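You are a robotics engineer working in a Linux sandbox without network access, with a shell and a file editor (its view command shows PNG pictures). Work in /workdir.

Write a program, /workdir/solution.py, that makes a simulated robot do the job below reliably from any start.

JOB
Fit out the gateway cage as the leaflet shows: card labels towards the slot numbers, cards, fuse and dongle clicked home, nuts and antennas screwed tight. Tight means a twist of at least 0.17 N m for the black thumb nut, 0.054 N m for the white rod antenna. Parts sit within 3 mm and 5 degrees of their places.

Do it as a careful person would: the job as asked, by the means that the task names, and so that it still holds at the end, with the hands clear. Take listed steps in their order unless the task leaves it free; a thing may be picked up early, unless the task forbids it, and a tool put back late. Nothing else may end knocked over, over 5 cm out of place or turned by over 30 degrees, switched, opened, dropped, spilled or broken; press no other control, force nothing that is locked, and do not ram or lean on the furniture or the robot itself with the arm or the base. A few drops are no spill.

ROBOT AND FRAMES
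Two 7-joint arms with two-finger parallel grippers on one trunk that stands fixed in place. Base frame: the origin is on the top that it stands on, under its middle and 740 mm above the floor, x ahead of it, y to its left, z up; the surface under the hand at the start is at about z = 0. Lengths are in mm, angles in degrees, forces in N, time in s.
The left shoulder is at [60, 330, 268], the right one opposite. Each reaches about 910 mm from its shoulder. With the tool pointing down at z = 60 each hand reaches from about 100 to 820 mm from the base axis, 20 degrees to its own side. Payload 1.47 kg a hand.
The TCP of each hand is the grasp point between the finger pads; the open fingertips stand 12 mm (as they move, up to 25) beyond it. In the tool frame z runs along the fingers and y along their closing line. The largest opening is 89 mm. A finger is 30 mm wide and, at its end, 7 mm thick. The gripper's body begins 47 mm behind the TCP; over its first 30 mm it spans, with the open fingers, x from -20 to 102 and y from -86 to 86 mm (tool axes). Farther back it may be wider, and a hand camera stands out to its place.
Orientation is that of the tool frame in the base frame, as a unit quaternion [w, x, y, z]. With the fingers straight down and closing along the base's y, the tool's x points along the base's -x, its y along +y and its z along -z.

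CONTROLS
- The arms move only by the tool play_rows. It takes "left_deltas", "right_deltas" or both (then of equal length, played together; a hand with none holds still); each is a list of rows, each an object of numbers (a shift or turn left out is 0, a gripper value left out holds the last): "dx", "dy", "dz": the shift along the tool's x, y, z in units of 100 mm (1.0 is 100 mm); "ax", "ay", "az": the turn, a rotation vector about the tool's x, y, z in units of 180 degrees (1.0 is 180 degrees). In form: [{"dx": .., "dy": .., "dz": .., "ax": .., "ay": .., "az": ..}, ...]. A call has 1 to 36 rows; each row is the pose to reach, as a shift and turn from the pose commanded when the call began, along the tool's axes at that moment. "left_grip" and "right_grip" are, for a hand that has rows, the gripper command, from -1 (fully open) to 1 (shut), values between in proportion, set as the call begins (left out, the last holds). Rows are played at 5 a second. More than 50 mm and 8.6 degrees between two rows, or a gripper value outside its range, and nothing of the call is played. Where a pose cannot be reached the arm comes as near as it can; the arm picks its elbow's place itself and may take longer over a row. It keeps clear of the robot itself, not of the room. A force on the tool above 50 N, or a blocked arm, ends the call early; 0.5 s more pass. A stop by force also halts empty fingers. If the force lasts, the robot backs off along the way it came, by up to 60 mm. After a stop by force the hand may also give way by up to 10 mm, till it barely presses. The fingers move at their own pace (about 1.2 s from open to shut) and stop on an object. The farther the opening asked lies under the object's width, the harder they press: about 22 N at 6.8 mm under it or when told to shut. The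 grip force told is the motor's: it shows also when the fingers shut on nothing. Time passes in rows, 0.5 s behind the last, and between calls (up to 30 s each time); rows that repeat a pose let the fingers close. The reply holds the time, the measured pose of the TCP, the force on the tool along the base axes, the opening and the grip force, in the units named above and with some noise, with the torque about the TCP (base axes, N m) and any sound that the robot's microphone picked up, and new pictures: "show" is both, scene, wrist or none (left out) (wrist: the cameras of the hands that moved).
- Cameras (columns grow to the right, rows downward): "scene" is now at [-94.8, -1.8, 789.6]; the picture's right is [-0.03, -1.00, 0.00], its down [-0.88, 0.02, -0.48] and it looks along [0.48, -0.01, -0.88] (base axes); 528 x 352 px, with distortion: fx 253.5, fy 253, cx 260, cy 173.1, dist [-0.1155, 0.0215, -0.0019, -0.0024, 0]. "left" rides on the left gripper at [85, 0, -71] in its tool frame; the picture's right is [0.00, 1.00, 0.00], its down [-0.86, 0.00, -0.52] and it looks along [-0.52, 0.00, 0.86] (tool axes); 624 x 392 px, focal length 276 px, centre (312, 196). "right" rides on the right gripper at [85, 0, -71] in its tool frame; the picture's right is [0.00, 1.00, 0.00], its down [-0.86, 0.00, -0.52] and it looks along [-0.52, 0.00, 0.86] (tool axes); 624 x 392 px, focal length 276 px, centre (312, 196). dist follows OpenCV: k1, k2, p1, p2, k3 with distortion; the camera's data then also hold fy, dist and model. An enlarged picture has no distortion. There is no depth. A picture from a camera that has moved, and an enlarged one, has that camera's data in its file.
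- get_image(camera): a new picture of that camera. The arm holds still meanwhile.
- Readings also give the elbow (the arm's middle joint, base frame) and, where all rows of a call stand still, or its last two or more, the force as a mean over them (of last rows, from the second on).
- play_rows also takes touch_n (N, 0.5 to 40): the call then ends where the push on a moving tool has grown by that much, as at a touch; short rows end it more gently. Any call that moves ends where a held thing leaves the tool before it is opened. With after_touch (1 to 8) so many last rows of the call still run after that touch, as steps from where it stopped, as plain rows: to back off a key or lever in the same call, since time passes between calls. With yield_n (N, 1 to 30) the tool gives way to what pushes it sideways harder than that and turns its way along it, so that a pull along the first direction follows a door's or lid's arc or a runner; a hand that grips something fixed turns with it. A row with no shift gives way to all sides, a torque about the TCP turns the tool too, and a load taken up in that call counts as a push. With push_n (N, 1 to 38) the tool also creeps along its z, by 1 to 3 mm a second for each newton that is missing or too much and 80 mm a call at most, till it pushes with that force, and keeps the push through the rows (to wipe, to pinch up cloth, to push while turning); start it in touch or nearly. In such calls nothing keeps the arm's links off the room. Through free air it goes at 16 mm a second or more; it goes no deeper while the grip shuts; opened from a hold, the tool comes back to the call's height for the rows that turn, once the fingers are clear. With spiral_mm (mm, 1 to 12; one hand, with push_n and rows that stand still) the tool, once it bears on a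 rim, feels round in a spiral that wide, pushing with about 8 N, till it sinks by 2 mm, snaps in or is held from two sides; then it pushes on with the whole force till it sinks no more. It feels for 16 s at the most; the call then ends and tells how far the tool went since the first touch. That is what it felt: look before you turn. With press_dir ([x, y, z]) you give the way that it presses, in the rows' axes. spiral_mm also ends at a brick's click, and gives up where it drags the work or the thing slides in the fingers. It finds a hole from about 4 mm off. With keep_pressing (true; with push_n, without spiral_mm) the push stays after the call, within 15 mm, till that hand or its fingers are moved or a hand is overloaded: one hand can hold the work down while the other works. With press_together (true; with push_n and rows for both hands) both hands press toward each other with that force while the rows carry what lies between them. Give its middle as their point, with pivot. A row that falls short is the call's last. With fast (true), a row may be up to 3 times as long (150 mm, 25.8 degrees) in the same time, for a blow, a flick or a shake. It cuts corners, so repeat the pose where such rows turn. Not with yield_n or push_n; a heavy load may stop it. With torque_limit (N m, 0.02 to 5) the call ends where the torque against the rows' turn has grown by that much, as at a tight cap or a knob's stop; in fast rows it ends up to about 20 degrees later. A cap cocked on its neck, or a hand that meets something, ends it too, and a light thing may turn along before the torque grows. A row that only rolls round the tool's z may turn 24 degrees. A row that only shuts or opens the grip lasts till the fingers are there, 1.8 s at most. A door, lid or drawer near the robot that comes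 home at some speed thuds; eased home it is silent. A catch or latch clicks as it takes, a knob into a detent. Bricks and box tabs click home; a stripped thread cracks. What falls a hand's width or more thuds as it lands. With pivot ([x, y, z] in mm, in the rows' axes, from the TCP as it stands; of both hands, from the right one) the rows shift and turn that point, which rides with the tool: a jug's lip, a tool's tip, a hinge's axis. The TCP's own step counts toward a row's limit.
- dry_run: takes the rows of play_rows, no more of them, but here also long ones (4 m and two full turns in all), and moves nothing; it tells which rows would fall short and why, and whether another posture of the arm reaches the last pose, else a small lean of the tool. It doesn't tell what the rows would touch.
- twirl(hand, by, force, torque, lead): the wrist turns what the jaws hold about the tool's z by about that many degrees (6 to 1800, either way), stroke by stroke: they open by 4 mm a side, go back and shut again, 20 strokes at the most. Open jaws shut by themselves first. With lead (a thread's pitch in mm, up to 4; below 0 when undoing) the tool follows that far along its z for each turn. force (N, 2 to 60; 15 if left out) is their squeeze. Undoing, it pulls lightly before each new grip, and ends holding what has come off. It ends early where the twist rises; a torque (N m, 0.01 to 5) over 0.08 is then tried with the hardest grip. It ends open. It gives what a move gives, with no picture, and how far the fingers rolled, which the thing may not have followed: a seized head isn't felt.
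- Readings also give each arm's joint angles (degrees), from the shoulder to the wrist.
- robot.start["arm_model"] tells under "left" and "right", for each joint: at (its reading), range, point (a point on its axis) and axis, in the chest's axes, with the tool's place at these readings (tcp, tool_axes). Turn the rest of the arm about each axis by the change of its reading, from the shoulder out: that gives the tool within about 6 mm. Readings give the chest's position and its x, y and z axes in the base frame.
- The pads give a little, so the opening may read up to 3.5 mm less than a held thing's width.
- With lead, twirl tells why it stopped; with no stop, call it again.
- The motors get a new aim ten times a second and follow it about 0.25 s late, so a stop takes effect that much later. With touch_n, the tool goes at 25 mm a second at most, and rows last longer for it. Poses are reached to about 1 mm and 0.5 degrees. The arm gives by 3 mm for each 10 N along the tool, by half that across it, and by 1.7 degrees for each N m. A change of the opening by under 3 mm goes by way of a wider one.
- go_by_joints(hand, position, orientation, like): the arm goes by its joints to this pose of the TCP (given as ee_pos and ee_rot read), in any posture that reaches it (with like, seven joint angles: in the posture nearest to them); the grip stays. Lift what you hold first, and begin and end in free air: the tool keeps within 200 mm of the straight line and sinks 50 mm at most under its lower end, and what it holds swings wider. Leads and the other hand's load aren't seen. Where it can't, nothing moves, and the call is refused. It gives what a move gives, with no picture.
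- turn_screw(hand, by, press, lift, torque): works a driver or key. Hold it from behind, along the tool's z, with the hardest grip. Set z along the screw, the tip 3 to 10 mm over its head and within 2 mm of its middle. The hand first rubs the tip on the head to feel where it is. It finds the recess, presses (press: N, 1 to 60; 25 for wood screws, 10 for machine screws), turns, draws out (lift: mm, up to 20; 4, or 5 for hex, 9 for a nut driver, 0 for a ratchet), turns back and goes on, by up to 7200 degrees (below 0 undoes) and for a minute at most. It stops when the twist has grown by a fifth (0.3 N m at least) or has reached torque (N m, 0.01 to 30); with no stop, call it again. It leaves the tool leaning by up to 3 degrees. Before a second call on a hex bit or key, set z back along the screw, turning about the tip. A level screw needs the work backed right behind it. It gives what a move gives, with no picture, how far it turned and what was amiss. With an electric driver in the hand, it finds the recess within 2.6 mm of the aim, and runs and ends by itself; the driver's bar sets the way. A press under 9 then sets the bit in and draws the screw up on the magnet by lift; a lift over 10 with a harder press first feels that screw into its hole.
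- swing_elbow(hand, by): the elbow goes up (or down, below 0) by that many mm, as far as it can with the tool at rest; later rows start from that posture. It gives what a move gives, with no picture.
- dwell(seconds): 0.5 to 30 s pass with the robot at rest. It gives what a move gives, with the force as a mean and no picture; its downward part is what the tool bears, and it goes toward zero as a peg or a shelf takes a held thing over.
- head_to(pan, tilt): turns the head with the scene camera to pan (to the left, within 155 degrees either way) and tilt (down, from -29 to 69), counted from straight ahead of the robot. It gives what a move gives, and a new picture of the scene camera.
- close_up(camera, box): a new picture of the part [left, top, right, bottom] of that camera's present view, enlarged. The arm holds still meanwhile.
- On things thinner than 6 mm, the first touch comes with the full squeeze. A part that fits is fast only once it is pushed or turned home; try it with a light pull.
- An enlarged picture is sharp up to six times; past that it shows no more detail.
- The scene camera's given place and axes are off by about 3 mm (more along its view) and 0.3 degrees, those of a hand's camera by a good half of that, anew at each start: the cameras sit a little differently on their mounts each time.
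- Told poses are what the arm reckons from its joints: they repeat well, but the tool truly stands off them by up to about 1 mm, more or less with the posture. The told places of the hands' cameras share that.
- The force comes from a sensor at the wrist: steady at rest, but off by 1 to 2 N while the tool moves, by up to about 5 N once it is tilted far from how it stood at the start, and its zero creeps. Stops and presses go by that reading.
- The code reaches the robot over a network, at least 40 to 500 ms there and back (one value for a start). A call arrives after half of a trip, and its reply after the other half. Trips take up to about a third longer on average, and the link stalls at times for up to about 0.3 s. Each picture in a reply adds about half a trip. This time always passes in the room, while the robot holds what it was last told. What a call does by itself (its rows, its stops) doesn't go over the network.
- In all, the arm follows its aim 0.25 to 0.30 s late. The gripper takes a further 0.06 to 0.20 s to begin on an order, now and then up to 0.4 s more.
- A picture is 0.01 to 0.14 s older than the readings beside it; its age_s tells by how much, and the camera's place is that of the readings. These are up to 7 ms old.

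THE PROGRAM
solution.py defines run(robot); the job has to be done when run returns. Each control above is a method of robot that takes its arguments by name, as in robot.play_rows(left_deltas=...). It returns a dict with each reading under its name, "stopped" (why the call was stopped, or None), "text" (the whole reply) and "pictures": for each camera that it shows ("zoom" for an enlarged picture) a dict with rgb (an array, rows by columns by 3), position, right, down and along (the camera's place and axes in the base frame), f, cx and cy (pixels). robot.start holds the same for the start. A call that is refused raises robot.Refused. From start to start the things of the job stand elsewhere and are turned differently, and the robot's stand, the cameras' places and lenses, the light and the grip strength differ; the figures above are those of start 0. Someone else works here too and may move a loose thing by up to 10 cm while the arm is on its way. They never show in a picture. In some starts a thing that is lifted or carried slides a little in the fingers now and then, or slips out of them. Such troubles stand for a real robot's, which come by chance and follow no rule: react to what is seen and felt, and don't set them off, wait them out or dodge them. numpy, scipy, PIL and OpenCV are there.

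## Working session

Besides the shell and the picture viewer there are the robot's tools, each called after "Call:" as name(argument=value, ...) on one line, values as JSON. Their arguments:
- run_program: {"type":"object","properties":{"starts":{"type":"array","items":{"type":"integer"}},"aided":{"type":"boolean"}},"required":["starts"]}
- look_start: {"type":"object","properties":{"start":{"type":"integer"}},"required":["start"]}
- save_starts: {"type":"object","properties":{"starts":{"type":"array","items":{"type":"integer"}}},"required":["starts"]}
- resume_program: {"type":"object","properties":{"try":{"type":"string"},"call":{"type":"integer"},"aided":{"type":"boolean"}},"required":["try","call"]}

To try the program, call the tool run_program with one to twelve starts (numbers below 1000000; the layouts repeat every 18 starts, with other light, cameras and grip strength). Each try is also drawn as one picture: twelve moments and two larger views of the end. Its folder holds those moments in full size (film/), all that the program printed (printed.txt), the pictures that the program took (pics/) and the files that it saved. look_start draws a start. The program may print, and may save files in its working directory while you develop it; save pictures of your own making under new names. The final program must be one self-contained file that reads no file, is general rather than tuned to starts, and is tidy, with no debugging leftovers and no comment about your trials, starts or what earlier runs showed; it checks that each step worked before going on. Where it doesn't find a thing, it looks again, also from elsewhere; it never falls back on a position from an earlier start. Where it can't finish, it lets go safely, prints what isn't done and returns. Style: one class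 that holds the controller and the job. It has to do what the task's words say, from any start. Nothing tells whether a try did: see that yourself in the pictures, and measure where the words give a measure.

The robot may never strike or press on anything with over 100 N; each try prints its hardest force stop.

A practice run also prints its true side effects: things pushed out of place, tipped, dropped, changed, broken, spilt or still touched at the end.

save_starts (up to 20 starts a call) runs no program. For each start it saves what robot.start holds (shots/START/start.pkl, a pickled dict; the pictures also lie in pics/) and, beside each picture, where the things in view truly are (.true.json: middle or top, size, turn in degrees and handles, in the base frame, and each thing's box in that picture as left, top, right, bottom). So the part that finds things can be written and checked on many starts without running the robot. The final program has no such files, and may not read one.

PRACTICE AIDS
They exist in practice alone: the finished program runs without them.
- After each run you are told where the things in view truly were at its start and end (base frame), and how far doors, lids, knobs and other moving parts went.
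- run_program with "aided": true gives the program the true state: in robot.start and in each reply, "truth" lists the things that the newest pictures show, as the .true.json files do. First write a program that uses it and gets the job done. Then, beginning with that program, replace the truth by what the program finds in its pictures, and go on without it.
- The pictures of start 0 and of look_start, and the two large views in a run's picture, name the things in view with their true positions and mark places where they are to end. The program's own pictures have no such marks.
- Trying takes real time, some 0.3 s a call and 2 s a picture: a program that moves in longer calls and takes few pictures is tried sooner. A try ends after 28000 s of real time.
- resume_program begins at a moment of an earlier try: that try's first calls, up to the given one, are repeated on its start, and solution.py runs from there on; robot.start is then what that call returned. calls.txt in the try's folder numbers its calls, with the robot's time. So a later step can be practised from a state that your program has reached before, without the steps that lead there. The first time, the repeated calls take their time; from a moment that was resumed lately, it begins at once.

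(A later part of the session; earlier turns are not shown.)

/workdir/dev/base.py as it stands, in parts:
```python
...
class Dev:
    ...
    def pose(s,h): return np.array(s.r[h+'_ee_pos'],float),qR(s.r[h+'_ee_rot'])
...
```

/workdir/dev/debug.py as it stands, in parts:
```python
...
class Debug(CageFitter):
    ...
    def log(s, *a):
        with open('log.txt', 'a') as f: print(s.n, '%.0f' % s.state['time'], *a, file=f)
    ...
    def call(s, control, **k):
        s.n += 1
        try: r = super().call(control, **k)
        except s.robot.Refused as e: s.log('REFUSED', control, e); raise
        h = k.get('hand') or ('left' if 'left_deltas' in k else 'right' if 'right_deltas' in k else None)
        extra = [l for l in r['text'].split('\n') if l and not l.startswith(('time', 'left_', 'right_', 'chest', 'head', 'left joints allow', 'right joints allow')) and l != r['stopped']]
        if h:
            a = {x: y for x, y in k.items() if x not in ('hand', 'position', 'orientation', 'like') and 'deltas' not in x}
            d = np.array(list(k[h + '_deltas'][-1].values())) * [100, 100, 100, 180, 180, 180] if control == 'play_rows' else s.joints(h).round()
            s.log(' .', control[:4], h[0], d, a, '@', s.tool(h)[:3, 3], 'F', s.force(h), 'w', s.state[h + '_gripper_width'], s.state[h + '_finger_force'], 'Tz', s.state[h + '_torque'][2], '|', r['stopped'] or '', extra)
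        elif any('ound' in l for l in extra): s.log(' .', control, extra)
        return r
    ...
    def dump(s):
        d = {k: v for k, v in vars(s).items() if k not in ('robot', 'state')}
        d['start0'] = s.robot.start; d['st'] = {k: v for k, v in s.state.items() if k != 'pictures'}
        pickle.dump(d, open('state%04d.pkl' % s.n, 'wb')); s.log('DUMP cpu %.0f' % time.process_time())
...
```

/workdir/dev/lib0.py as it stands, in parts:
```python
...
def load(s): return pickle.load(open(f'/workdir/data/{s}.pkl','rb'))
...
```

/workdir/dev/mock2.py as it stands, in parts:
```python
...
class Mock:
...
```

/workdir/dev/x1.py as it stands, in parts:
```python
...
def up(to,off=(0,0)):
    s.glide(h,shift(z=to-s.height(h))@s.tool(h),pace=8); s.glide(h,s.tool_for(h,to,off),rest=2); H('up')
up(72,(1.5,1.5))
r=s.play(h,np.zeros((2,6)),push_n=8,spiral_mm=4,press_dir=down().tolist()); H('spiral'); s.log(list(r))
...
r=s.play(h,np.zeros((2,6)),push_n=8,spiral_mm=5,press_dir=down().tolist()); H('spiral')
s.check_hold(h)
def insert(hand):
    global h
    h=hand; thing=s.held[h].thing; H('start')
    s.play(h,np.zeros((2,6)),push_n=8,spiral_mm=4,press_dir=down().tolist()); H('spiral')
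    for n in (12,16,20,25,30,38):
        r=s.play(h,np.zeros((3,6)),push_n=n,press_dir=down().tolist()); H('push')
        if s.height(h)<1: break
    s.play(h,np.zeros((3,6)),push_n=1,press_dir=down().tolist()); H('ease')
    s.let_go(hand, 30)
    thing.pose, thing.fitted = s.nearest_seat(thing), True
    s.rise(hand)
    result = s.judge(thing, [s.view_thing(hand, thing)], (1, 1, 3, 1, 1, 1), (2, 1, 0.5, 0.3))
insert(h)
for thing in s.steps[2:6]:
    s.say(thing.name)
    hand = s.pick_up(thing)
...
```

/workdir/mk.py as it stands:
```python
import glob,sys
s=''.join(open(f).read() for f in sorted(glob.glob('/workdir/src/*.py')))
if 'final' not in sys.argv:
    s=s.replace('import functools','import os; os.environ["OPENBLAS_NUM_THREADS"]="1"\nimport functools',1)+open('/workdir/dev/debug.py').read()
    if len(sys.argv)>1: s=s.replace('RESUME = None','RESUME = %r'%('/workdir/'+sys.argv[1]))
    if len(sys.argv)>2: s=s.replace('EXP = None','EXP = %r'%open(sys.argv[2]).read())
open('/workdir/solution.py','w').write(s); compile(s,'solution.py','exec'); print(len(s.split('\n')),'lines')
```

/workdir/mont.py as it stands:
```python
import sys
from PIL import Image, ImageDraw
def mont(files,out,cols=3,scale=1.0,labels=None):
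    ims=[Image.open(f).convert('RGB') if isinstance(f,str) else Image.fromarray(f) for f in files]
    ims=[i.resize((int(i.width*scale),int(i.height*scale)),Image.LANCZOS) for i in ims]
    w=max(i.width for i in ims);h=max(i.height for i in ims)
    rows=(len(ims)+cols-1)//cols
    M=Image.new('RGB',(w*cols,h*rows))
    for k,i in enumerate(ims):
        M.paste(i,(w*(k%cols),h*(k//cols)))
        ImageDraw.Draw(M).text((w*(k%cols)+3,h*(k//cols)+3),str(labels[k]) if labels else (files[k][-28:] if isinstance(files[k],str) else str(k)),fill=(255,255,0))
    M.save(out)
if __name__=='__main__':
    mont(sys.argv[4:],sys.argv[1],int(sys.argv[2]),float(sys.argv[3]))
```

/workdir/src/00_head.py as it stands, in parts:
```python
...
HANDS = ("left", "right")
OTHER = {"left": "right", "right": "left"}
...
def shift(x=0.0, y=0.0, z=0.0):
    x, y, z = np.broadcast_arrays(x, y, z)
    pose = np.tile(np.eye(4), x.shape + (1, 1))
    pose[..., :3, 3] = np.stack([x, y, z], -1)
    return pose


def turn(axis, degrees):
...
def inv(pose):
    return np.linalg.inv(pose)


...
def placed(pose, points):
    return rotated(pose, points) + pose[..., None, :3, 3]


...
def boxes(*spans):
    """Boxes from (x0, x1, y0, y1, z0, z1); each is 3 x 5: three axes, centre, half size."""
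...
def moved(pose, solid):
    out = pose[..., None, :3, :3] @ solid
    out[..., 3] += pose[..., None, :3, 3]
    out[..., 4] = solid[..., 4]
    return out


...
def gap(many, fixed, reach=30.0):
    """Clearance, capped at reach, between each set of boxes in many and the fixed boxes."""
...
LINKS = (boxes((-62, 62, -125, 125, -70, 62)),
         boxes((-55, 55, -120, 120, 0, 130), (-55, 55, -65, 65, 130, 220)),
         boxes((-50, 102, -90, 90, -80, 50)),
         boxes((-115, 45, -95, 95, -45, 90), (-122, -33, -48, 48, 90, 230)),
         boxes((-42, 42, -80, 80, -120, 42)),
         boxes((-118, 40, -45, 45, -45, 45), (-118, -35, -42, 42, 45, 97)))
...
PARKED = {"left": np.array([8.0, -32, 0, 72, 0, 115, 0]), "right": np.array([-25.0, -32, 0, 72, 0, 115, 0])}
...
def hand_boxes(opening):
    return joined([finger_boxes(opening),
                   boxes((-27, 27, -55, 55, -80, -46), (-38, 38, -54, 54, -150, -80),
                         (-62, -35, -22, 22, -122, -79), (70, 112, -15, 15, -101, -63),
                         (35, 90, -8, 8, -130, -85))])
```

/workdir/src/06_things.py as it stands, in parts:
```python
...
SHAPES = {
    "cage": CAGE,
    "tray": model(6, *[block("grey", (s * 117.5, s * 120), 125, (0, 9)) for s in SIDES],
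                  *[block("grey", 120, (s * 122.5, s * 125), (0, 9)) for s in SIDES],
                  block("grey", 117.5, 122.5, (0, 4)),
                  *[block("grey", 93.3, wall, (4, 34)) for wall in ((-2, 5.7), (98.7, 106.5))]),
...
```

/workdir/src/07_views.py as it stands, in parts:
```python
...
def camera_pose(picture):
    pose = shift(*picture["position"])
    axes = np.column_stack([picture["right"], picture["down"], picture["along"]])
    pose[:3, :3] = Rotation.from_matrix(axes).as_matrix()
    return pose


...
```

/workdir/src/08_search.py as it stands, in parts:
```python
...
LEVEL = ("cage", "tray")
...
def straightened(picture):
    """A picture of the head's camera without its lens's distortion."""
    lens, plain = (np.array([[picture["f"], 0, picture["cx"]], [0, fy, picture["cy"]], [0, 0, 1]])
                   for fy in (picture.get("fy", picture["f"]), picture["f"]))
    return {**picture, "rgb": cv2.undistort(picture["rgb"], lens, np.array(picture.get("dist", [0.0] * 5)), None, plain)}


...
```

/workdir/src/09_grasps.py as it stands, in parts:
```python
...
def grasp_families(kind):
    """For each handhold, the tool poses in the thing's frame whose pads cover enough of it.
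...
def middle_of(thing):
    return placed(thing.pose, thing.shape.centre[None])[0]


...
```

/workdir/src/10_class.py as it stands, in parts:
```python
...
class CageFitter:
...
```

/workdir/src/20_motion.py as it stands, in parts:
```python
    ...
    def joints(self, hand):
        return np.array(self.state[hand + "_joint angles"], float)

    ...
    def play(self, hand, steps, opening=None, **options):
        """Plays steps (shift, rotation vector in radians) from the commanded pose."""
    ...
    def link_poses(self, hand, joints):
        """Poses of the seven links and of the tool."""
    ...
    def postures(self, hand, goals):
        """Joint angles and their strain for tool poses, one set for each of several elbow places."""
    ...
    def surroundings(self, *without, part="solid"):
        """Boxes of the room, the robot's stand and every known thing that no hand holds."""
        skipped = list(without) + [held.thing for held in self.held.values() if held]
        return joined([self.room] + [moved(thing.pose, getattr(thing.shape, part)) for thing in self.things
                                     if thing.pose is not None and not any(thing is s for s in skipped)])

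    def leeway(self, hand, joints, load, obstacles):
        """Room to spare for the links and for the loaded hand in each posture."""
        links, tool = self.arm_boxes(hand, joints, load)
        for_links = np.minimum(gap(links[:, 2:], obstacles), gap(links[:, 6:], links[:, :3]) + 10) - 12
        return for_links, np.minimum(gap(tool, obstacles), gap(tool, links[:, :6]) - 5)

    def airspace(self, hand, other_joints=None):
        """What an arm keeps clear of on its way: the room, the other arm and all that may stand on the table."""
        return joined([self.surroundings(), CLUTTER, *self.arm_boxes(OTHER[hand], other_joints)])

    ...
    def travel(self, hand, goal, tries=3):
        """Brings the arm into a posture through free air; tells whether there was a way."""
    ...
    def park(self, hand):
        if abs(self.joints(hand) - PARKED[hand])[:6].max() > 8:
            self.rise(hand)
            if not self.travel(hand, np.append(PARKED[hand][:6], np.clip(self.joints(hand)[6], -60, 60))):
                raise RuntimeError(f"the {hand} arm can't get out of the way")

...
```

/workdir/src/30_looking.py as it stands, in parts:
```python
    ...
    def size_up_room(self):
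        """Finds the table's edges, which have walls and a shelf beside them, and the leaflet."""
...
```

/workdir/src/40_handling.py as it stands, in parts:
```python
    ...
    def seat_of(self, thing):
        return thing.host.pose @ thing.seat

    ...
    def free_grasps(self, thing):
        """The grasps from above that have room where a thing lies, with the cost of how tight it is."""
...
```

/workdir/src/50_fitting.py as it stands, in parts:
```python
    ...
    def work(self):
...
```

```bash
cd /workdir && tail -3 runs/013_start3/calls.txt && python - <<'E'
p='dev/debug.py'
s=open(p).read()
s=s.replace("if k not in ('robot', 'state')}","if k not in ('robot', 'state') and not callable(v)}")
s=s.replace("if x not in ('hand', 'position', 'orientation', 'like')","if x not in ('hand', 'position', 'orientation', 'like', 'press_dir')")
s=s.replace("r['stopped'] or '', extra)","(r['stopped'] or '').split('; the comm')[0].replace('the force on the tool changed by as much as was asked', 'TOUCH').replace('stopped in ', ''), extra or '')")
open(p,'w').write(s)
s=open('dev/x1.py').read()
a=s.index('up(72,(1.5,1.5))'); b=s.index('def insert')
s=s[:a]+"s.n=256; t=s.steps[1]; t.pose=s.seat_of(t); t.fitted=True; s.held[h]=None; s.play(h,np.zeros((1,6)))\n"+s[b:].replace('\ninsert(h)\n','\n')
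open('dev/x1.py','w').write(s)
E
python mk.py runs/012_start3/state0228.pkl dev/x1.py
```

```text
254 429.5 s play_rows
255 430.7 s dwell
256 430.9 s close_up
1608 lines
```

Call:
resume_program(try="013_start3", call=256)

```text
start 3: the program ran to its end; ended at 735 s after 176 calls; force stops 0; side effects: cc radio is still touched; picture: runs/014_start3/film.png
truly, at the start (base frame, mm): gateway cage middle [303.0, -186.0, 51.0], turned -97.0 degrees; white dust filter middle [408.0, -521.0, 48.0], turned -90.0 degrees; fan cassette middle [408.0, -465.0, 48.0], turned -90.0 degrees; lock bar middle [264.0, 125.0, 16.0], turned -90.0 degrees; red supply card middle [474.0, -92.0, 14.0], turned -145.0 degrees; green input card middle [408.0, -365.0, 48.0], turned -90.0 degrees; yellow radio card middle [174.0, 171.0, 8.0], turned -179.0 degrees; black logic card middle [357.0, -582.0, 12.0], turned -95.0 degrees; green input card middle [534.0, 213.0, 8.0], turned -172.0 degrees; blue network card middle [411.0, 30.0, 48.0], turned 88.0 degrees; orange radio card middle [408.0, 125.0, 48.0], turned -90.0 degrees; black thumb nut middle [314.0, 38.0, 13.0], turned 19.0 degrees; black thumb nut middle [313.0, 155.0, 13.0], turned -96.0 degrees; brown fuse carrier middle [333.0, -417.0, 21.0], turned 2.0 degrees; purple licence dongle middle [286.0, -470.0, 26.0], turned -90.0 degrees; white rod antenna middle [286.0, -365.0, 36.0], turned -90.0 degrees
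truly, at the end (base frame, mm): gateway cage middle [302.0, -185.0, 51.0], turned -97.0 degrees; white dust filter middle [315.0, -89.0, 54.0], turned -97.0 degrees; fan cassette middle [311.0, -109.0, 54.0], turned 83.0 degrees; lock bar middle [264.0, 125.0, 16.0], turned -90.0 degrees; red supply card middle [309.0, -134.0, 54.0], turned -97.0 degrees; green input card middle [306.0, -159.0, 54.0], turned -97.0 degrees; yellow radio card middle [174.0, 172.0, 132.0], turned -179.0 degrees; black logic card middle [300.0, -206.0, 54.0], turned -97.0 degrees; green input card middle [534.0, 213.0, 8.0], turned -172.0 degrees; blue network card middle [411.0, 30.0, 48.0], turned 88.0 degrees; orange radio card middle [408.0, 125.0, 48.0], turned -90.0 degrees; black thumb nut middle [314.0, 38.0, 13.0], turned 19.0 degrees; black thumb nut middle [313.0, 155.0, 13.0], turned -96.0 degrees; purple licence dongle middle [286.0, -470.0, 26.0], turned -90.0 degrees; white rod antenna middle [286.0, -365.0, 36.0], turned -90.0 degrees; white rod antenna middle [286.0, -415.0, 36.0], turned -90.0 degrees
}) if EXP else job.work()
         ~~~~^^^^^^^^^^^^^^^^^^^^^^^^^^^^^^^^^^^^^^^^^^
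  File "<string>", line 23, in <module>
  File "solution.py", line 1434, in hand_over
    raise RuntimeError(f"the hands can't meet at the {thing.name}")
RuntimeError: the hands can't meet at the yellow card of slot 3
```

```bash
cd /workdir; cat > lg.sh <<'E'
#!/bin/bash
# lg.sh RUN [from [to]] : compact log
awk -v a=${2:-0} -v b=${3:-99999} '($1+0>=a && $1+0<=b)' /workdir/runs/$1/log.txt | sed -E 's/ +/ /g; s/\[ /[/g; s/ \]/]/g; s/-?0\. /0 /g; s/\. ([0-9-])/ \1/g; s/-?0\.\]/0]/g; s/\[0 0 0 0 0 0\]//; s/ Tz -?0\.0[0-9]?//; s/\{\}//; s/ \| *$//; s/(left|right)_grip.: (-?[0-9]\.[0-9]{1,2})[0-9]*/g\2/; s/ \. play//' | tr -d "'" | cut -c1-${W:-230}
E
chmod +x lg.sh; ./lg.sh 014_start3 | grep -E 'JUDGE|HOLD|PICK|SAY|push_n|\|' | head -90
```

```text
257 432 SAY green card of slot 2
263 439 JUDGE green card of slot 2 2 merit 0.78 score 0.82 n 729 at [408 -364.7 48.1] up 1.00 moved [-0.1 -0.4 -1.1 0.1 -2.2 -0.1]
263 439 PICK green card of slot 2 80 right cost 32 w 30 44 [0.9 0 8.1] [0.3 0 -1.] [2.1 -10 0 150.9 -22.7 42.1 -70.6]
268 448 JUDGE green card of slot 2 3 merit 0.78 score 0.83 n 1029 at [408 -364.7 48.4] up 1.00 moved [0 0 0.2 0 0 0]
268 448 JUDGE green card of slot 2 1 merit 0.83 score 0.92 n 321 at [407.9 -364.7 48.5] up 1.00 moved [0.1 -0.1 0.2 0.1 0.2 0]
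275 459 HOLD green card of slot 2 score 0.91 n 302 change(tool) [-0.3 0.1 -0.3 -0.1 0 0.3]
278 462 HOLD green card of slot 2 score 0.88 n 299 change(tool) [-0.2 -0.2 -0.3 0.1 0 0.1]
280 464 JUDGE cage 1 merit 0.55 score 0.90 n 721 at [302.3 -185.1 51.8] up 1.00 moved [-0.7 -0.2 0.1 0 0 0.2]
283 469 HOLD green card of slot 2 score 0.88 n 302 change(tool) [0.2 0.2 0.3 -0.2 0.2 -0.1]
285 470 JUDGE cage 1 merit 0.49 score 0.89 n 442 at [302.3 -184.8 51.8] up 1.00 moved [-0.3 -0.1 0 0 0 0.1]
286 472 SAY start h 72.3 off [0.5 0.2 72.3 -0.3 -0.1 0]
287 484 r  {push_n: 8, spiral_mm: 4} @ [307.4 -154 122.3] F [0.3 -0.3 0.3] w 30.1 28.0 Tz -0.13 | row 2 (right hand): it sank and bears again, or is held from two sides [the right tool went since the first touch: [0.3, -1.5, -4.3]
287 484 SAY spiral h 12.8 off [1 1.1 12.8 -0.7 0.5 -0.2]
288 486 r  {push_n: 12} @ [307.4 -153.1 119.2] F [-2.2 -2.1 8.6] w 30.1 27.9
288 486 SAY push h 9.7 off [0.4 1.1 9.7 -0.6 0.1 -0.2]
289 487 r  {push_n: 16} @ [307.7 -152.8 115.1] F [-4.6 -1.9 10.3] w 30.1 28.0
289 487 SAY push h 5.6 off [0 1.2 5.6 -0.7 0.1 -0.2]
290 488 r  {push_n: 20} @ [307.5 -152.9 109.9] F [-6.6 -2.7 15.] w 30.1 28.0 | [heard: snap]
290 488 SAY push h 0.5 off [0.2 1.1 0.5 -0.6 0 -0.2]
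291 490 r  {push_n: 1} @ [307.3 -153.4 110] F [-0.5 1.4 -0.4] w 30.1 27.6 Tz -0.16
291 490 SAY ease h 0.5 off [0.5 1 0.5 -0.6 0.4 -0.1]
296 495 JUDGE green card of slot 2 1 merit 0.52 score 0.81 n 307 at [306.1 -158.1 55.] up 1.00 moved [0.6 0.7 0.7 -0.3 1.1 0.1]
296 495 SAY red card of slot 1
302 502 JUDGE red card of slot 1 2 merit 0.72 score 0.79 n 1054 at [474.2 -92.1 13.7] up -0.07 moved [0 -0.8 0.6 0 0.4 -0.1]
302 502 PICK red card of slot 1 80 left cost 71 w 2.4 16.4 [4 -52 1.2] [-1 0 0] [50 45.2 0 83 -5.3 51.6 -2.]
308 516 JUDGE red card of slot 1 3 merit 0.66 score 0.71 n 1590 at [474.3 -91.7 14.4] up -0.08 moved [0.5 0.3 -0.4 0.1 -0.4 0.4]
308 516 JUDGE red card of slot 1 1 merit 0.66 score 0.71 n 539 at [474.3 -91.6 14.7] up -0.08 moved [0.2 0.1 -0.1 -0.2 -0.1 0]
315 526 HOLD red card of slot 1 score 0.70 n 195 change(tool) [-1.7 0.1 0.9 0.7 0.2 0.4]
321 536 HOLD red card of slot 1 score 0.69 n 210 change(tool) [0 -0.2 2.6 0.9 -1.7 -1.]
324 540 JUDGE red card of slot 1 2 merit 0.54 score 0.63 n 503 at [367.1 210.1 181.6] up 0.78 moved [1.4 -2.1 0.3 -0.2 1.2 1.2]
324 540 JUDGE red card of slot 1 1 merit 0.72 score 0.84 n 228 at [367.9 209.7 181.4] up 0.78 moved [0.1 -0.8 0.3 -0.2 0.2 -0.1]
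333 554 HOLD red card of slot 1 score 0.78 n 397 change(tool) [-0.1 0.2 0.2 -0.3 0.2 -0.5]
336 560 HOLD red card of slot 1 score 0.76 n 397 change(tool) [0.1 0 -0.3 0 0.1 0]
338 562 JUDGE cage 1 merit 0.42 score 0.74 n 729 at [302.4 -185.3 51.9] up 1.00 moved [0.6 0.2 0.1 0 0 -0.1]
341 566 HOLD red card of slot 1 score 0.77 n 395 change(tool) [-0.2 -0.2 0.2 0.1 0.2 -0.1]
343 568 JUDGE cage 1 merit 0.37 score 0.74 n 643 at [302.5 -185.1 51.9] up 1.00 moved [-0.2 0.1 -0.1 0 0 0]
344 570 SAY start h 72.3 off [0.2 -0.4 72.3 -0.1 -0.1 0]
345 582 r  {push_n: 8, spiral_mm: 4} @ [309.6 -135 120.2] F [1.5 -0.9 -1.] w 30.1 28.2 Tz -0.18 | row 2 (right hand): it sank and bears again, or is held from two sides [the right tool went since the first touch: [0.8, -0.6, -5.8]
345 582 SAY spiral h 11.0 off [-0.2 0.7 11 -0.6 0.2 1.5]
346 583 r  {push_n: 12} @ [309.6 -134.7 118.] F [-2.8 -2.9 9.5] w 30.1 27.7
346 583 SAY push h 8.8 off [-0.4 0.6 8.8 -0.8 0.1 1.4]
347 585 r  {push_n: 16} @ [309.6 -134.6 113.8] F [-1.9 -2.2 8.5] w 30.1 27.8 Tz -0.12
347 585 SAY push h 4.6 off [-0.5 0.6 4.6 -0.7 0.1 1.4]
348 586 r  {push_n: 20} @ [309.3 -134.3 109.3] F [-6 -3.4 16.3] w 30.1 28.2 Tz -0.15 | [heard: snap]
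348 586 SAY push h 0.1 off [-0.7 0.3 0.1 -0.5 0 1.4]
349 588 r  {push_n: 1} @ [309.1 -134.5 109.3] F [-1.3 1.9 -1.5] w 30.1 27.8 Tz -0.16
349 588 SAY ease h 0.1 off [-0.5 0.2 0.1 -0.6 0.1 1.4]
353 592 JUDGE red card of slot 1 1 merit 0.70 score 0.86 n 203 at [309.3 -134.1 55.] up 1.00 moved [-0.4 0.5 0.7 -0.3 0.1 -0.1]
353 592 SAY black card of slot 4
360 600 JUDGE black card of slot 4 2 merit 0.59 score 0.64 n 972 at [357.6 -581.4 11.1] up -0.02 moved [-0.6 0 0.4 0 -0.3 -0.2]
360 600 PICK black card of slot 4 40 right cost 70 w 2.4 16.4 [4 -52 1.2] [-1 0 0] [-39.3 15.3 0 133 1.6 32.3 144.5]
365 612 JUDGE black card of slot 4 3 merit 0.62 score 0.69 n 1377 at [357.5 -581.6 11.4] up -0.02 moved [0.3 0.1 0.1 -0.1 0.1 0.1]
365 612 JUDGE black card of slot 4 1 merit 0.71 score 0.85 n 405 at [357.3 -581.7 12.] up -0.01 moved [0.7 0.2 0.1 -0.1 0.2 0]
372 623 HOLD black card of slot 4 score 0.84 n 403 change(tool) [-0.6 -0.1 -1.7 0.2 0.2 0]
378 635 HOLD black card of slot 4 score 0.70 n 399 change(tool) [0.1 0.5 0.1 -0.1 0.1 -0.2]
381 638 JUDGE black card of slot 4 2 merit 0.60 score 0.70 n 776 at [460.5 66.9 145.5] up 0.37 moved [-0.7 -0.1 -0.3 -0.3 -0.1 0.3]
381 638 JUDGE black card of slot 4 1 merit 0.00 score 0.69 n 219 at [460.4 66.8 145.4] up 0.37 moved [0.1 0 -0.1 -0.1 0.3 -0.2]
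389 651 HOLD black card of slot 4 score 0.65 n 395 change(tool) [-0.8 -0.4 -0.3 -0.2 0.3 0]
393 657 HOLD black card of slot 4 score 0.75 n 395 change(tool) [-0.3 -0.1 -0.4 -0.1 -0.1 0.1]
395 659 JUDGE cage 1 merit 0.51 score 0.76 n 1211 at [302.8 -185.1 51.7] up 1.00 moved [-0.1 0.2 -0.2 0 0 -0.1]
398 663 HOLD black card of slot 4 score 0.75 n 394 change(tool) [0 0 -0.1 0 -0.1 0]
400 665 JUDGE cage 1 merit 0.48 score 0.79 n 1100 at [302.6 -185.1 51.8] up 1.00 moved [0.1 -0.2 0.1 0 0 0]
401 667 SAY start h 72.0 off [-0.1 -0.2 72 0 0 0.1]
402 684 l  {push_n: 8, spiral_mm: 4} @ [298.7 -207.3 117.2] F [0.2 -0.3 0.9] w 30.1 28.0 Tz 0.19 | row 2 (left hand): it sank and bears again, or is held from two sides [the left tool went since the first touch: [-0.8, 0.2, -8.0]]
402 684 SAY spiral h 9.1 off [0.2 -0.4 9.1 0.3 0 -0.5]
403 685 l  {push_n: 12} @ [298.8 -207.6 116.] F [-1.8 4.7 10.4] w 30.1 28.0 Tz 0.1
403 685 SAY push h 7.9 off [0.3 -0.3 7.9 0.1 0.2 -0.5]
404 687 l  {push_n: 16} @ [299 -207.6 112.1] F [-2.1 5.4 10.7] w 30.1 28.0 Tz 0.11
404 687 SAY push h 4.0 off [0.3 -0.1 4 0.1 0.2 -0.5]
405 688 l  {push_n: 20} @ [299.5 -207.7 108.3] F [-3.1 8.9 17.] w 30.1 28.0 Tz 0.1 | [heard: snap]
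405 688 SAY push h 0.2 off [0.4 0.3 0.2 -0.1 0.2 -0.5]
406 689 l  {push_n: 1} @ [299.5 -207.2 108.3] F [2.5 -1.7 0] w 30.1 27.9 Tz 0.15
406 689 SAY ease h 0.2 off [0.1 0.2 0.2 -0.2 -0.2 -0.5]
410 694 JUDGE black card of slot 4 1 merit 0.38 score 0.54 n 413 at [300.1 -206.1 54.4] up 1.00 moved [0.1 0.2 0.2 -0.1 0 0]
410 694 SAY yellow card of slot 3
418 706 JUDGE yellow card of slot 3 2 merit 0.79 score 0.83 n 1045 at [174.5 171.8 7.9] up 0.15 moved [1.8 0 -0.3 1.2 0.1 179.9]
418 706 PICK yellow card of slot 3 40 right cost 156 w 30 44 [-2 0 21.5] [-1 0 0] [60.4 26.8 15 117 -25.3 37 92.6]
425 724 JUDGE yellow card of slot 3 3 merit 0.69 score 0.73 n 1369 at [174.5 171.8 8.3] up 0.15 moved [0.5 0.1 0.1 -0.1 0 0]
425 724 JUDGE yellow card of slot 3 1 merit 0.86 score 0.92 n 321 at [173.8 171.4 8.4] up 0.15 moved [0.2 0.3 -0.7 0.3 0.1 -0.2]
432 735 HOLD yellow card of slot 3 score 0.94 n 207 change(tool) [0.3 0 1.1 0.4 -0.3 0.4]
```

```bash
cd /workdir
python - <<'E'
import pickle
s=pickle.load(open('/workdir/shots/0/start.pkl','rb'))
for h in ('left','right'): print(s['arm_model'][h]['range'])
E
grep -h "^290 " runs/014_start3/log.txt | head -1; python - <<'E'
import pickle,sys
sys.path.insert(0,'/workdir')
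d=pickle.load(open('/workdir/runs/014_start3/state0296.pkl','rb'))
print({k:v for k,v in d['st'].items() if 'hear' in k or 'mean' in k})
E
```

```text
[[-175.0, 175.0], [-116.0, 118.0], [-175.0, 175.0], [-3.0, 181.0], [-175.0, 175.0], [-95.0, 178.0], [-175.0, 175.0]]
[[-175.0, 175.0], [-116.0, 118.0], [-175.0, 175.0], [-3.0, 181.0], [-175.0, 175.0], [-95.0, 178.0], [-175.0, 175.0]]
290 488  . play r [0. 0. 0. 0. 0. 0.] {'push_n': 20} @ [ 307.5 -152.9  109.9] F [-6.6 -2.7 15. ] w 30.1 28.0 Tz -0.09 |  ['heard: snap']
{'left_mean force': [0.34, 0.36, 0.42], 'right_mean force': [0.36, -1.01, -0.41], 'heard': 'snap'}
```

View /workdir/runs/014_start3/film.png

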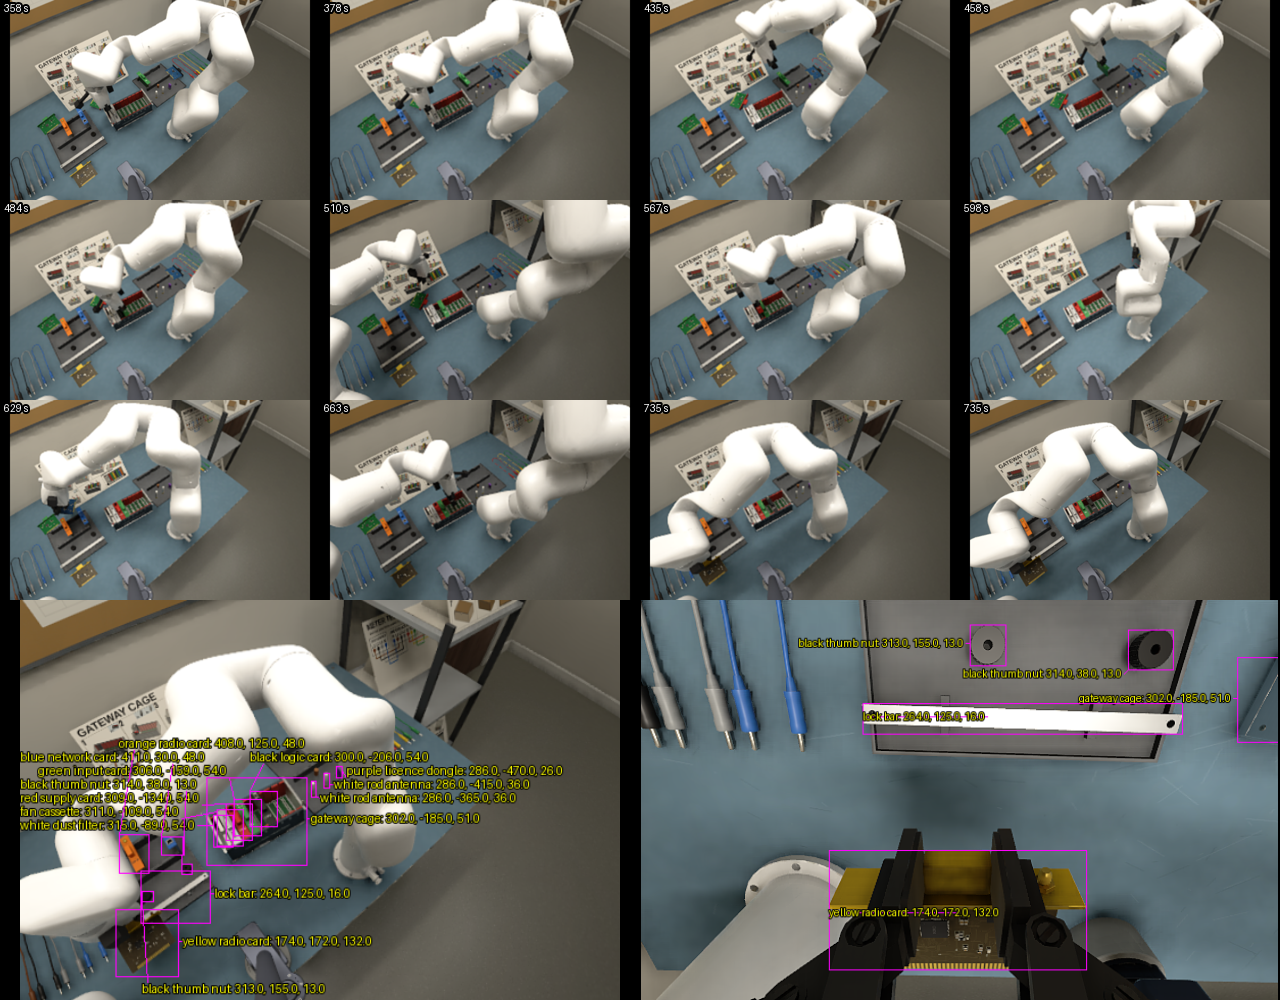

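```bash
cd /workdir && cat > dev/st.py <<'E'
import sys,pickle,time
sys.path.insert(0,'/workdir'); sys.path.insert(0,'/workdir/dev')
from mock2 import *
def load(path):
    d=pickle.load(open('/workdir/'+path,'rb')); m=Mock(0); m.start=d.pop('start0')
    J=CageFitter(m); J.state=d.pop('st'); vars(J).update(d); return J
def show(J):
    for t in J.things: print(t.name, None if t.pose is None else (middle_of(t).round(), round(t.pose[2,2],2), round(np.degrees(np.arctan2(t.pose[1,1],t.pose[0,1]))-90)), 'F' if t.fitted else '')
E
python - <<'E'
import sys; sys.path.insert(0,'dev')
from st import *
J=load('runs/014_start3/state0410.pkl'); show(J)
t=J.steps[5]
G=J.free_grasps(t); print(len(G), {(g.width) for g in G})
for k in SHAPES:
    if k not in LEVEL: print(k,[(len(f.poses),int((f.final<1e9).sum())) for f in grasp_families(k)][:4])
for f in grasp_families(t.kind)[1:]:
    tools=t.pose@f.poses; i=np.flatnonzero(tools[:,2,2]<-.5); print(len(i), gap(moved(tools[i],hand_boxes(9)),J.surroundings(t)).round()[:20])
E
```

```text
cage (array([ 303., -185.,   52.]), np.float64(1.0), -97) 
tray (array([355., 126.,  18.]), np.float64(1.0), -90) 
tray (array([ 356., -444.,   17.]), np.float64(1.0), -90) 
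fan (array([ 312., -109.,   54.]), np.float64(1.0), -97) F
filter (array([315., -89.,  54.]), np.float64(1.0), -97) F
green card of slot 2 (array([ 306., -158.,   54.]), np.float64(1.0), -97) F
red card of slot 1 (array([ 309., -135.,   54.]), np.float64(1.0), -97) F
black card of slot 4 (array([ 300., -206.,   54.]), np.float64(1.0), -97) F
yellow card of slot 3 (array([175., 172.,   9.]), np.float64(0.16), 1) 
orange card of slot 7 (array([407., 126.,  50.]), np.float64(1.0), -90) 
blue card of slot 6 (array([411.,  30.,  48.]), np.float64(1.0), 88) 
green card of slot 5 (array([533., 213.,   9.]), np.float64(0.16), 8) 
lock bar (array([264., 125.,  18.]), np.float64(1.0), -90) 
nut 1 (array([314.,  39.,  13.]), np.float64(1.0), -180) 
nut 2 (array([313., 156.,  14.]), np.float64(1.0), -22) 
fuse (array([ 333., -417.,   22.]), np.float64(1.0), -249) 
dongle (array([ 287., -470.,   26.]), np.float64(1.0), 90) 
antenna of slot 3 (array([ 287., -364.,   35.]), np.float64(1.0), 86) 
antenna of slot 7 (array([ 286., -365.,   36.]), np.float64(1.0), 86) 
180 {2.4, 30}
fan [(260, 176), (1260, 0), (1260, 0)]
filter [(324, 200), (1304, 0), (1302, 0)]
red card [(248, 176), (132, 0), (0, 0)]
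green card [(260, 176), (132, 0), (132, 0)]
yellow card [(260, 176), (132, 0), (12, 0)]
black card [(256, 176), (132, 0), (12, 0)]
blue card [(260, 176), (132, 0), (28, 0)]
orange card [(260, 176), (132, 0), (12, 0)]
lock bar [(388, 142), (388, 142), (344, 142), (268, 142)]
nut [(640, 42), (640, 42), (640, 42), (640, 42)]
fuse [(884, 292), (884, 292), (884, 292), (884, 292)]
dongle [(1604, 498), (1022, 314)]
antenna [(2356, 206), (2356, 206), (2356, 206), (2356, 206)]
60 [14. 15. 14. 14. 15. 18. 17. 17. 15. 15. 18. 17. 15. 18. 17. 15.  9. 12. 12. 11.]
6 [18. 14.  9. 18. 14.  9.]
```

```bash
cd /workdir && python - <<'E'
import sys; sys.path.insert(0,'dev')
from st import *
J=load('runs/014_start3/state0410.pkl')
t=J.steps[5]; t.pose=t.pose@turn(Z,180)
G=[g for g in J.free_grasps(t) if g.width<3]; g=min(G,key=lambda g:g.cost+g.shared); print(g.cost,g.shared,(t.pose@g.pose)[:3,3])
for h in HANDS:
  for fl in (0,180):
    T=t.pose@g.pose@turn(Z,fl)
    for dz in (0,130):
        q,c=J.postures(h,shift(z=dz)@T); l,hh=J.leeway(h,q,hand_boxes(45),J.airspace(h,PARKED[OTHER[h]]))
        print(h,fl,dz,c.round(),l.round(),hh.round()[0],q[0].round())
E
```

```text
25.463278596703546 0.0 [193.7 224.3  41.2]
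left 0 0 [inf inf inf inf inf inf inf inf inf] [-111. -110. -111.  -96. -129.  -94. -173. -113. -180.] -66.0 [  45.  -67.    0. -164.  -10.   45.  -37.]
left 0 130 [inf inf inf inf inf inf inf inf inf] [-129.  -79. -165.  -28. -168.  -49. -161. -148. -148.] 16.0 [ 48. -81.   0. 177.  -7.  78. -39.]
left 180 0 [inf inf inf inf inf inf inf inf inf] [-111. -110. -111.  -96. -129.  -94. -173. -113. -180.] -66.0 [  45.  -67.    0. -164.  -10.   45.  143.]
left 180 130 [inf inf inf inf inf inf inf inf inf] [-129.  -79. -165.  -28. -168.  -49. -161. -148. -148.] -4.0 [ 48. -81.   0. 177.  -7.  78. 141.]
right 0 0 [inf inf inf 14. 21. inf 29. inf 56.] [-23. -68. -28. -91. -31. -98. -34. -77. -34.] -66.0 [ 79.  32.   0. 106. -14.  40. 178.]
right 0 130 [inf inf inf 18. inf inf 37. inf 57.] [-23. -29.  -2. -38.  -4. -95.  -8. -96. -12.] -0.0 [ 80.  20.   0. 101. -11.  57. 174.]
right 180 0 [ 0.  1.  2.  8.  9. inf 24. inf 55.] [-23. -68. -28. -91. -31. -98. -34. -77. -34.] -66.0 [ 79.  32.   0. 106. -14.  40.  -2.]
right 180 130 [ 0.  1.  2.  7.  8. inf 23. inf 52.] [-23. -29.  -2. -38.  -4. -95.  -8. -96. -12.] -0.0 [ 80.  20.   0. 101. -11.  57.  -6.]
```

```bash
cd /workdir && ls runs/010_start1 | head; python - <<'E'
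import pickle
d=pickle.load(open('/workdir/runs/010_start1/log.pkl','rb'))
print(len(d),len(d[1])); 
for r in d[1][:6]+d[1][-2:]: print(r[0],r[1],list(r[2])[:4] if r[2] else None, r[2].get('left_joint angles'), r[2].get('right_joint angles'),r[3]['rgb'].shape)
E
```

```text
calls.txt
film
film.png
log.pkl
pics
printed.txt
solution.py
2 86
room scene ['stopped', 'time', 'left_ee_pos', 'left_ee_rot'] [7.8, -31.7, 0.2, 71.7, 0.1, 115.1, -120.1] [-21.9, -31.9, -0.7, 71.9, -1.6, 115.1, -118.7] (352, 528, 3)
room scene ['stopped', 'time', 'left_ee_pos', 'left_ee_rot'] [7.8, -31.7, 0.2, 71.7, 0.1, 115.1, -120.1] [-21.9, -31.9, -0.7, 71.9, -1.6, 115.1, -118.7] (352, 528, 3)
survey left ['stopped', 'time', 'left_ee_pos', 'left_ee_rot'] [40.6, -8.4, 2.8, 125.6, 21.3, 86.8, -142.5] [-21.9, -31.9, -0.7, 71.9, -1.6, 115.1, -118.7] (392, 624, 3)
survey left ['stopped', 'time', 'left_ee_pos', 'left_ee_rot'] [30.8, 4.3, -5.5, 112.1, 25.7, 83.3, -132.3] [-21.9, -31.9, -0.7, 71.9, -1.6, 115.1, -118.7] (392, 624, 3)
survey left ['stopped', 'time', 'left_ee_pos', 'left_ee_rot'] [14.5, 18.3, 1.7, 95.6, 30.6, 76.4, -113.7] [-21.9, -31.9, -0.7, 71.9, -1.6, 115.0, -118.7] (392, 624, 3)
survey left ['stopped', 'time', 'left_ee_pos', 'left_ee_rot'] [3.3, 14.5, -3.7, 99.5, 27.7, 83.8, -127.6] [-21.9, -31.9, -0.7, 71.9, -1.6, 115.0, -118.7] (392, 624, 3)
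('black thumb nut', (np.float64(180.0), np.float64(-31.0), np.float64(9.0))) right ['stopped', 'time', 'left_ee_pos', 'left_ee_rot'] [8.9, -31.8, -0.2, 71.7, -0.4, 115.2, -73.6] [68.4, -17.0, -0.4, 143.3, 6.3, 64.2, -135.8] (392, 624, 3)
('black thumb nut', (np.float64(180.0), np.float64(-31.0), np.float64(9.0))) right ['stopped', 'time', 'left_ee_pos', 'left_ee_rot'] [8.9, -31.8, -0.2, 71.7, -0.4, 115.2, -73.6] [42.1, -24.2, 14.9, 149.7, 13.0, 62.9, 144.2] (392, 624, 3)
```

```bash
cd /workdir && cat > dev/x2.py <<'E'
s.size_up_room(); L=[]
def shot(pan,tilt):
    p=straightened(s.call("head_to", pan=pan, tilt=tilt)["pictures"]["scene"]); L.append((p,{h:s.joints(h) for h in HANDS}))
rng=np.random.default_rng(1)
for h in HANDS:
    s.park(OTHER[h]); n=0; sg=1 if h=='left' else -1
    while n<22:
        q=np.array([rng.uniform(-100,100),rng.uniform(-40,70),rng.uniform(-120,120),rng.uniform(10,130),rng.uniform(-160,160),rng.uniform(-80,130),0])
        P=s.link_poses(h,q)
        if min(s.leeway(h,q[None],hand_boxes(89),s.airspace(h)))<15 or P[5][0,3]<200 or P[5][2,3]>560 or P[3][0,3]<60 or P[5][1,3]*sg>420: continue
        if s.travel(h,q): shot(sg*40,58); n+=1
pickle.dump(L,open('arm.pkl','wb'))
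E
python - <<'E'
import subprocess
s=open('/workdir/mk.py').read()
s=s.replace("if len(sys.argv)>1:","if len(sys.argv)>1 and sys.argv[1]!='-':")
open('/workdir/mk.py','w').write(s)
E
python mk.py - dev/x2.py
```

```text
1608 lines
```

Call:
run_program(starts=[0], aided=true)

```text
start 0: the program ran to its end; ended at 346 s after 168 calls; force stops 0; side effects: none; picture: runs/015_start0/film.png
truly, at the start (base frame, mm): gateway cage middle [336.0, -60.0, 51.0], turned -90.0 degrees; white dust filter middle [408.0, -421.0, 48.0], turned -90.0 degrees; fan cassette middle [397.0, -336.0, 48.0], turned -36.0 degrees; lock bar middle [264.0, 224.0, 16.0], turned -90.0 degrees; red supply card middle [408.0, 185.0, 48.0], turned -90.0 degrees; green input card middle [206.0, -186.0, 12.0], turned 167.0 degrees; yellow radio card middle [489.0, 351.0, 49.0], turned 133.0 degrees; black logic card middle [429.0, -201.0, 38.0], turned -89.0 degrees; green input card middle [359.0, 130.0, 48.0], turned -73.0 degrees; blue network card middle [485.0, 60.0, 12.0], turned -25.0 degrees; orange radio card middle [408.0, 224.0, 48.0], turned -90.0 degrees; black thumb nut middle [189.0, -48.0, 9.0], turned -115.0 degrees; black thumb nut middle [163.0, 206.0, 9.0], turned 164.0 degrees; brown fuse carrier middle [486.0, -75.0, 17.0], turned -39.0 degrees; purple licence dongle middle [286.0, -370.0, 26.0], turned -90.0 degrees; white rod antenna middle [286.0, -265.0, 36.0], turned -90.0 degrees
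truly, at the end (base frame, mm): gateway cage middle [336.0, -60.0, 51.0], turned -90.0 degrees; white dust filter middle [408.0, -421.0, 48.0], turned -90.0 degrees; lock bar middle [264.0, 224.0, 16.0], turned -90.0 degrees; red supply card middle [408.0, 185.0, 48.0], turned -90.0 degrees; green input card middle [206.0, -186.0, 12.0], turned 165.0 degrees; yellow radio card middle [489.0, 351.0, 49.0], turned 133.0 degrees; green input card middle [359.0, 130.0, 48.0], turned -73.0 degrees; blue network card middle [485.0, 60.0, 12.0], turned -25.0 degrees; orange radio card middle [408.0, 224.0, 48.0], turned -90.0 degrees; black thumb nut middle [189.0, -48.0, 9.0], turned -115.0 degrees; black thumb nut middle [163.0, 206.0, 9.0], turned 164.0 degrees; brown fuse carrier middle [486.0, -75.0, 17.0], turned -39.0 degrees; red test lead middle [381.0, -570.0, 3.0]; yellow test lead middle [381.0, -630.0, 3.0]; green test lead middle [381.0, -690.0, 3.0]; yellow test plug middle [259.0, -610.0, 6.0], turned 90.0 degrees
```

```bash
cd /workdir && grep -c REFUSED runs/015_start0/log.txt; grep REFUSED runs/015_start0/log.txt | cut -c1-250 | head -3; cat > dev/carve.py <<'E'
import sys; sys.path.insert(0,'dev')
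from st import *
from PIL import Image
from mont import mont
J=load('runs/015_start0/state0168.pkl'); L=pickle.load(open('runs/015_start0/arm.pkl','rb'))
ims=[]
for hi,h in enumerate(HANDS):
    S=L[22*hi:22*hi+22]
    masks=[]
    for p,q in S:
        im=cv2.GaussianBlur(p['rgb'].astype(np.float32),(0,0),.7)+1
        r=im[...,2]/im[...,0]
        masks.append(((r>1.17)|(r<0.78))&(im.max(2)>25))
    for k in range(6):
        B=LINKS[k]; lo=(B[...,3]-B[...,4]).min(0)-25; hi_=(B[...,3]+B[...,4]).max(0)+25
        lo=np.floor(lo/50)*50; hi_=np.ceil(hi_/50)*50
        G=np.stack(np.meshgrid(*[np.arange(a,b,4.) for a,b in zip(lo,hi_)],indexing='ij'),-1); cnt=np.zeros(G.shape[:3])
        for (p,q),m in zip(S,masks):
            P=placed(inv(camera_pose(p))@J.link_poses(h,q[h])[k],G.reshape(-1,3)); uv=np.round([p['cx'],p['cy']]+p['f']*P[:,:2]/np.maximum(P[:,2:],1)).astype(int)
            ok=(uv>=0).all(1)&(uv<[528,352]).all(1); c=np.zeros(len(P)); c[ok]=m[uv[ok,1],uv[ok,0]]; cnt+=c.reshape(cnt.shape)
        occ=cnt<1
        for ax in (0,):
            im=np.dstack([np.clip(occ.sum(ax)*12+60*occ.any(ax),0,255)]*3).astype(np.uint8).transpose(1,0,2)
            im=cv2.resize(im,None,fx=3,fy=3,interpolation=0); o=1-ax
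            for g in range(-300,400,50):
                c=(255,0,0) if g==0 else (0,90,0)
                cv2.line(im,(int((g-lo[o])*.75),0),(int((g-lo[o])*.75),999),c); cv2.line(im,(0,int((g-lo[2])*.75)),(999,int((g-lo[2])*.75)),c)
            for b in B: cv2.rectangle(im,tuple(((b[[o,2],3]-b[[o,2],4]-lo[[o,2]])*.75).astype(int)),tuple(((b[[o,2],3]+b[[o,2],4]-lo[[o,2]])*.75).astype(int)),(255,255,0))
            ims.append(np.ascontiguousarray(im[::-1]))
mont(ims,'v/a.png',6)
E
python dev/carve.py
```

```text
15
42 91 REFUSED go_by_joints it found no way there; nothing moved
44 93 REFUSED go_by_joints it found no way there; nothing moved
46 95 REFUSED go_by_joints it found no way there; nothing moved
```

View /workdir/v/a.png

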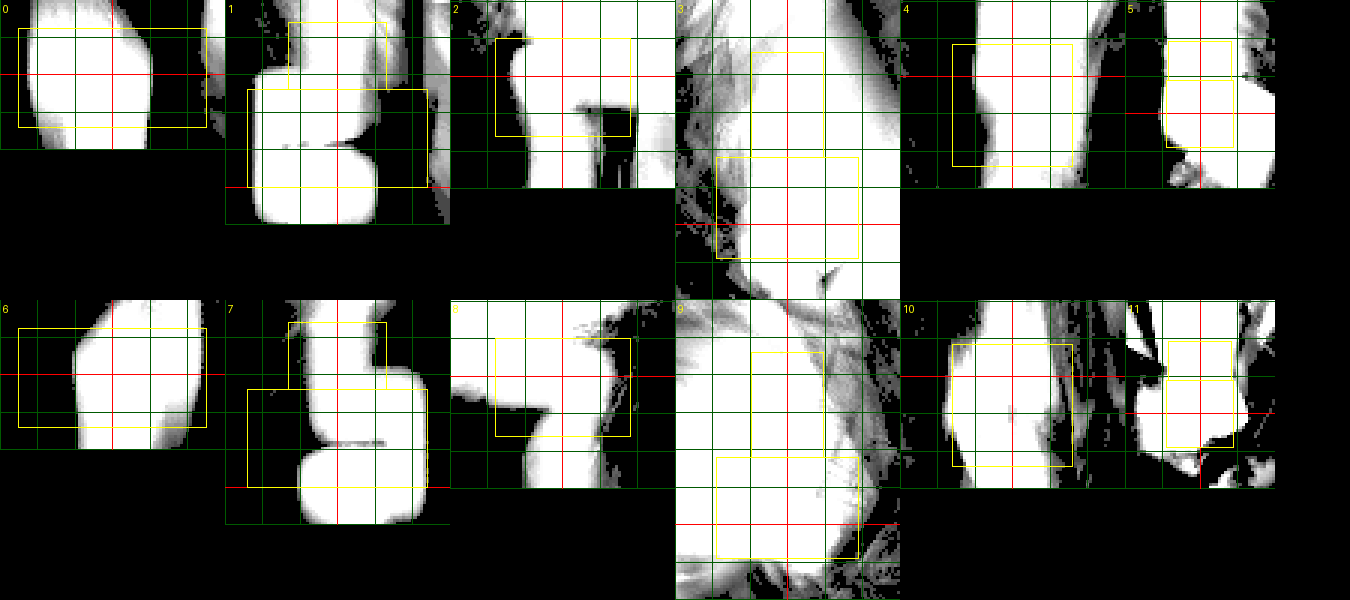

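```bash
cd /workdir && cat > dev/carve2.py <<'E'
import sys; sys.path.insert(0,'dev')
from st import *
from mont import mont
J=load('runs/015_start0/state0168.pkl'); L=pickle.load(open('runs/015_start0/arm.pkl','rb'))
LK=(boxes((-52,52,-52,118,-60,52)),boxes((-48,48,-46,118,0,155),(-48,48,-46,46,155,225)),boxes((-48,100,-48,70,-75,48)),
 boxes((-115,45,-102,48,-45,125),(-122,-33,-45,45,125,230)),boxes((-42,42,-86,46,-120,42)),boxes((-118,40,-45,55,-45,45),(-118,-35,-42,42,45,97)))
COL=boxes((-50,50,-50,50,-268,-60),(-64,64,-64,64,-268,-255),(-125,-50,-35,35,-268,-200))
ims=[]
sg=np.array(list(itertools.product((-1,1),repeat=3)))
for n in (1,6,12,24,30,37):
    p,q=L[n]; h=HANDS[n//22]; im=cv2.resize(p['rgb'],None,fx=1.3,fy=1.3,interpolation=cv2.INTER_CUBIC); P=J.link_poses(h,q[h])
    for k in range(7):
        B=(LK+(COL,))[k].copy(); B[:,1,3]*=-1 if h=='left' else 1
        for b in moved(inv(camera_pose(p))@(P[k] if k<6 else shift(*J.arms[h].shoulder)),B):
            c=b[:,3]+(sg*b[:,4])@b[:,:3].T; uv=(([p['cx'],p['cy']]+p['f']*c[:,:2]/c[:,2:])*1.3).astype(int)
            for i in range(8):
                for j in (1,2,4):
                    if not i&j: cv2.line(im,tuple(uv[i]),tuple(uv[i|j]),[(255,0,0),(0,200,0),(0,0,255),(255,0,255),(255,160,0),(0,200,200),(0,0,0)][k],1,cv2.LINE_AA)
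    ims.append(im[20:420,90:610])
mont(ims,'v/a.png',3)
E
python dev/carve2.py
```

```text
(no output)
```

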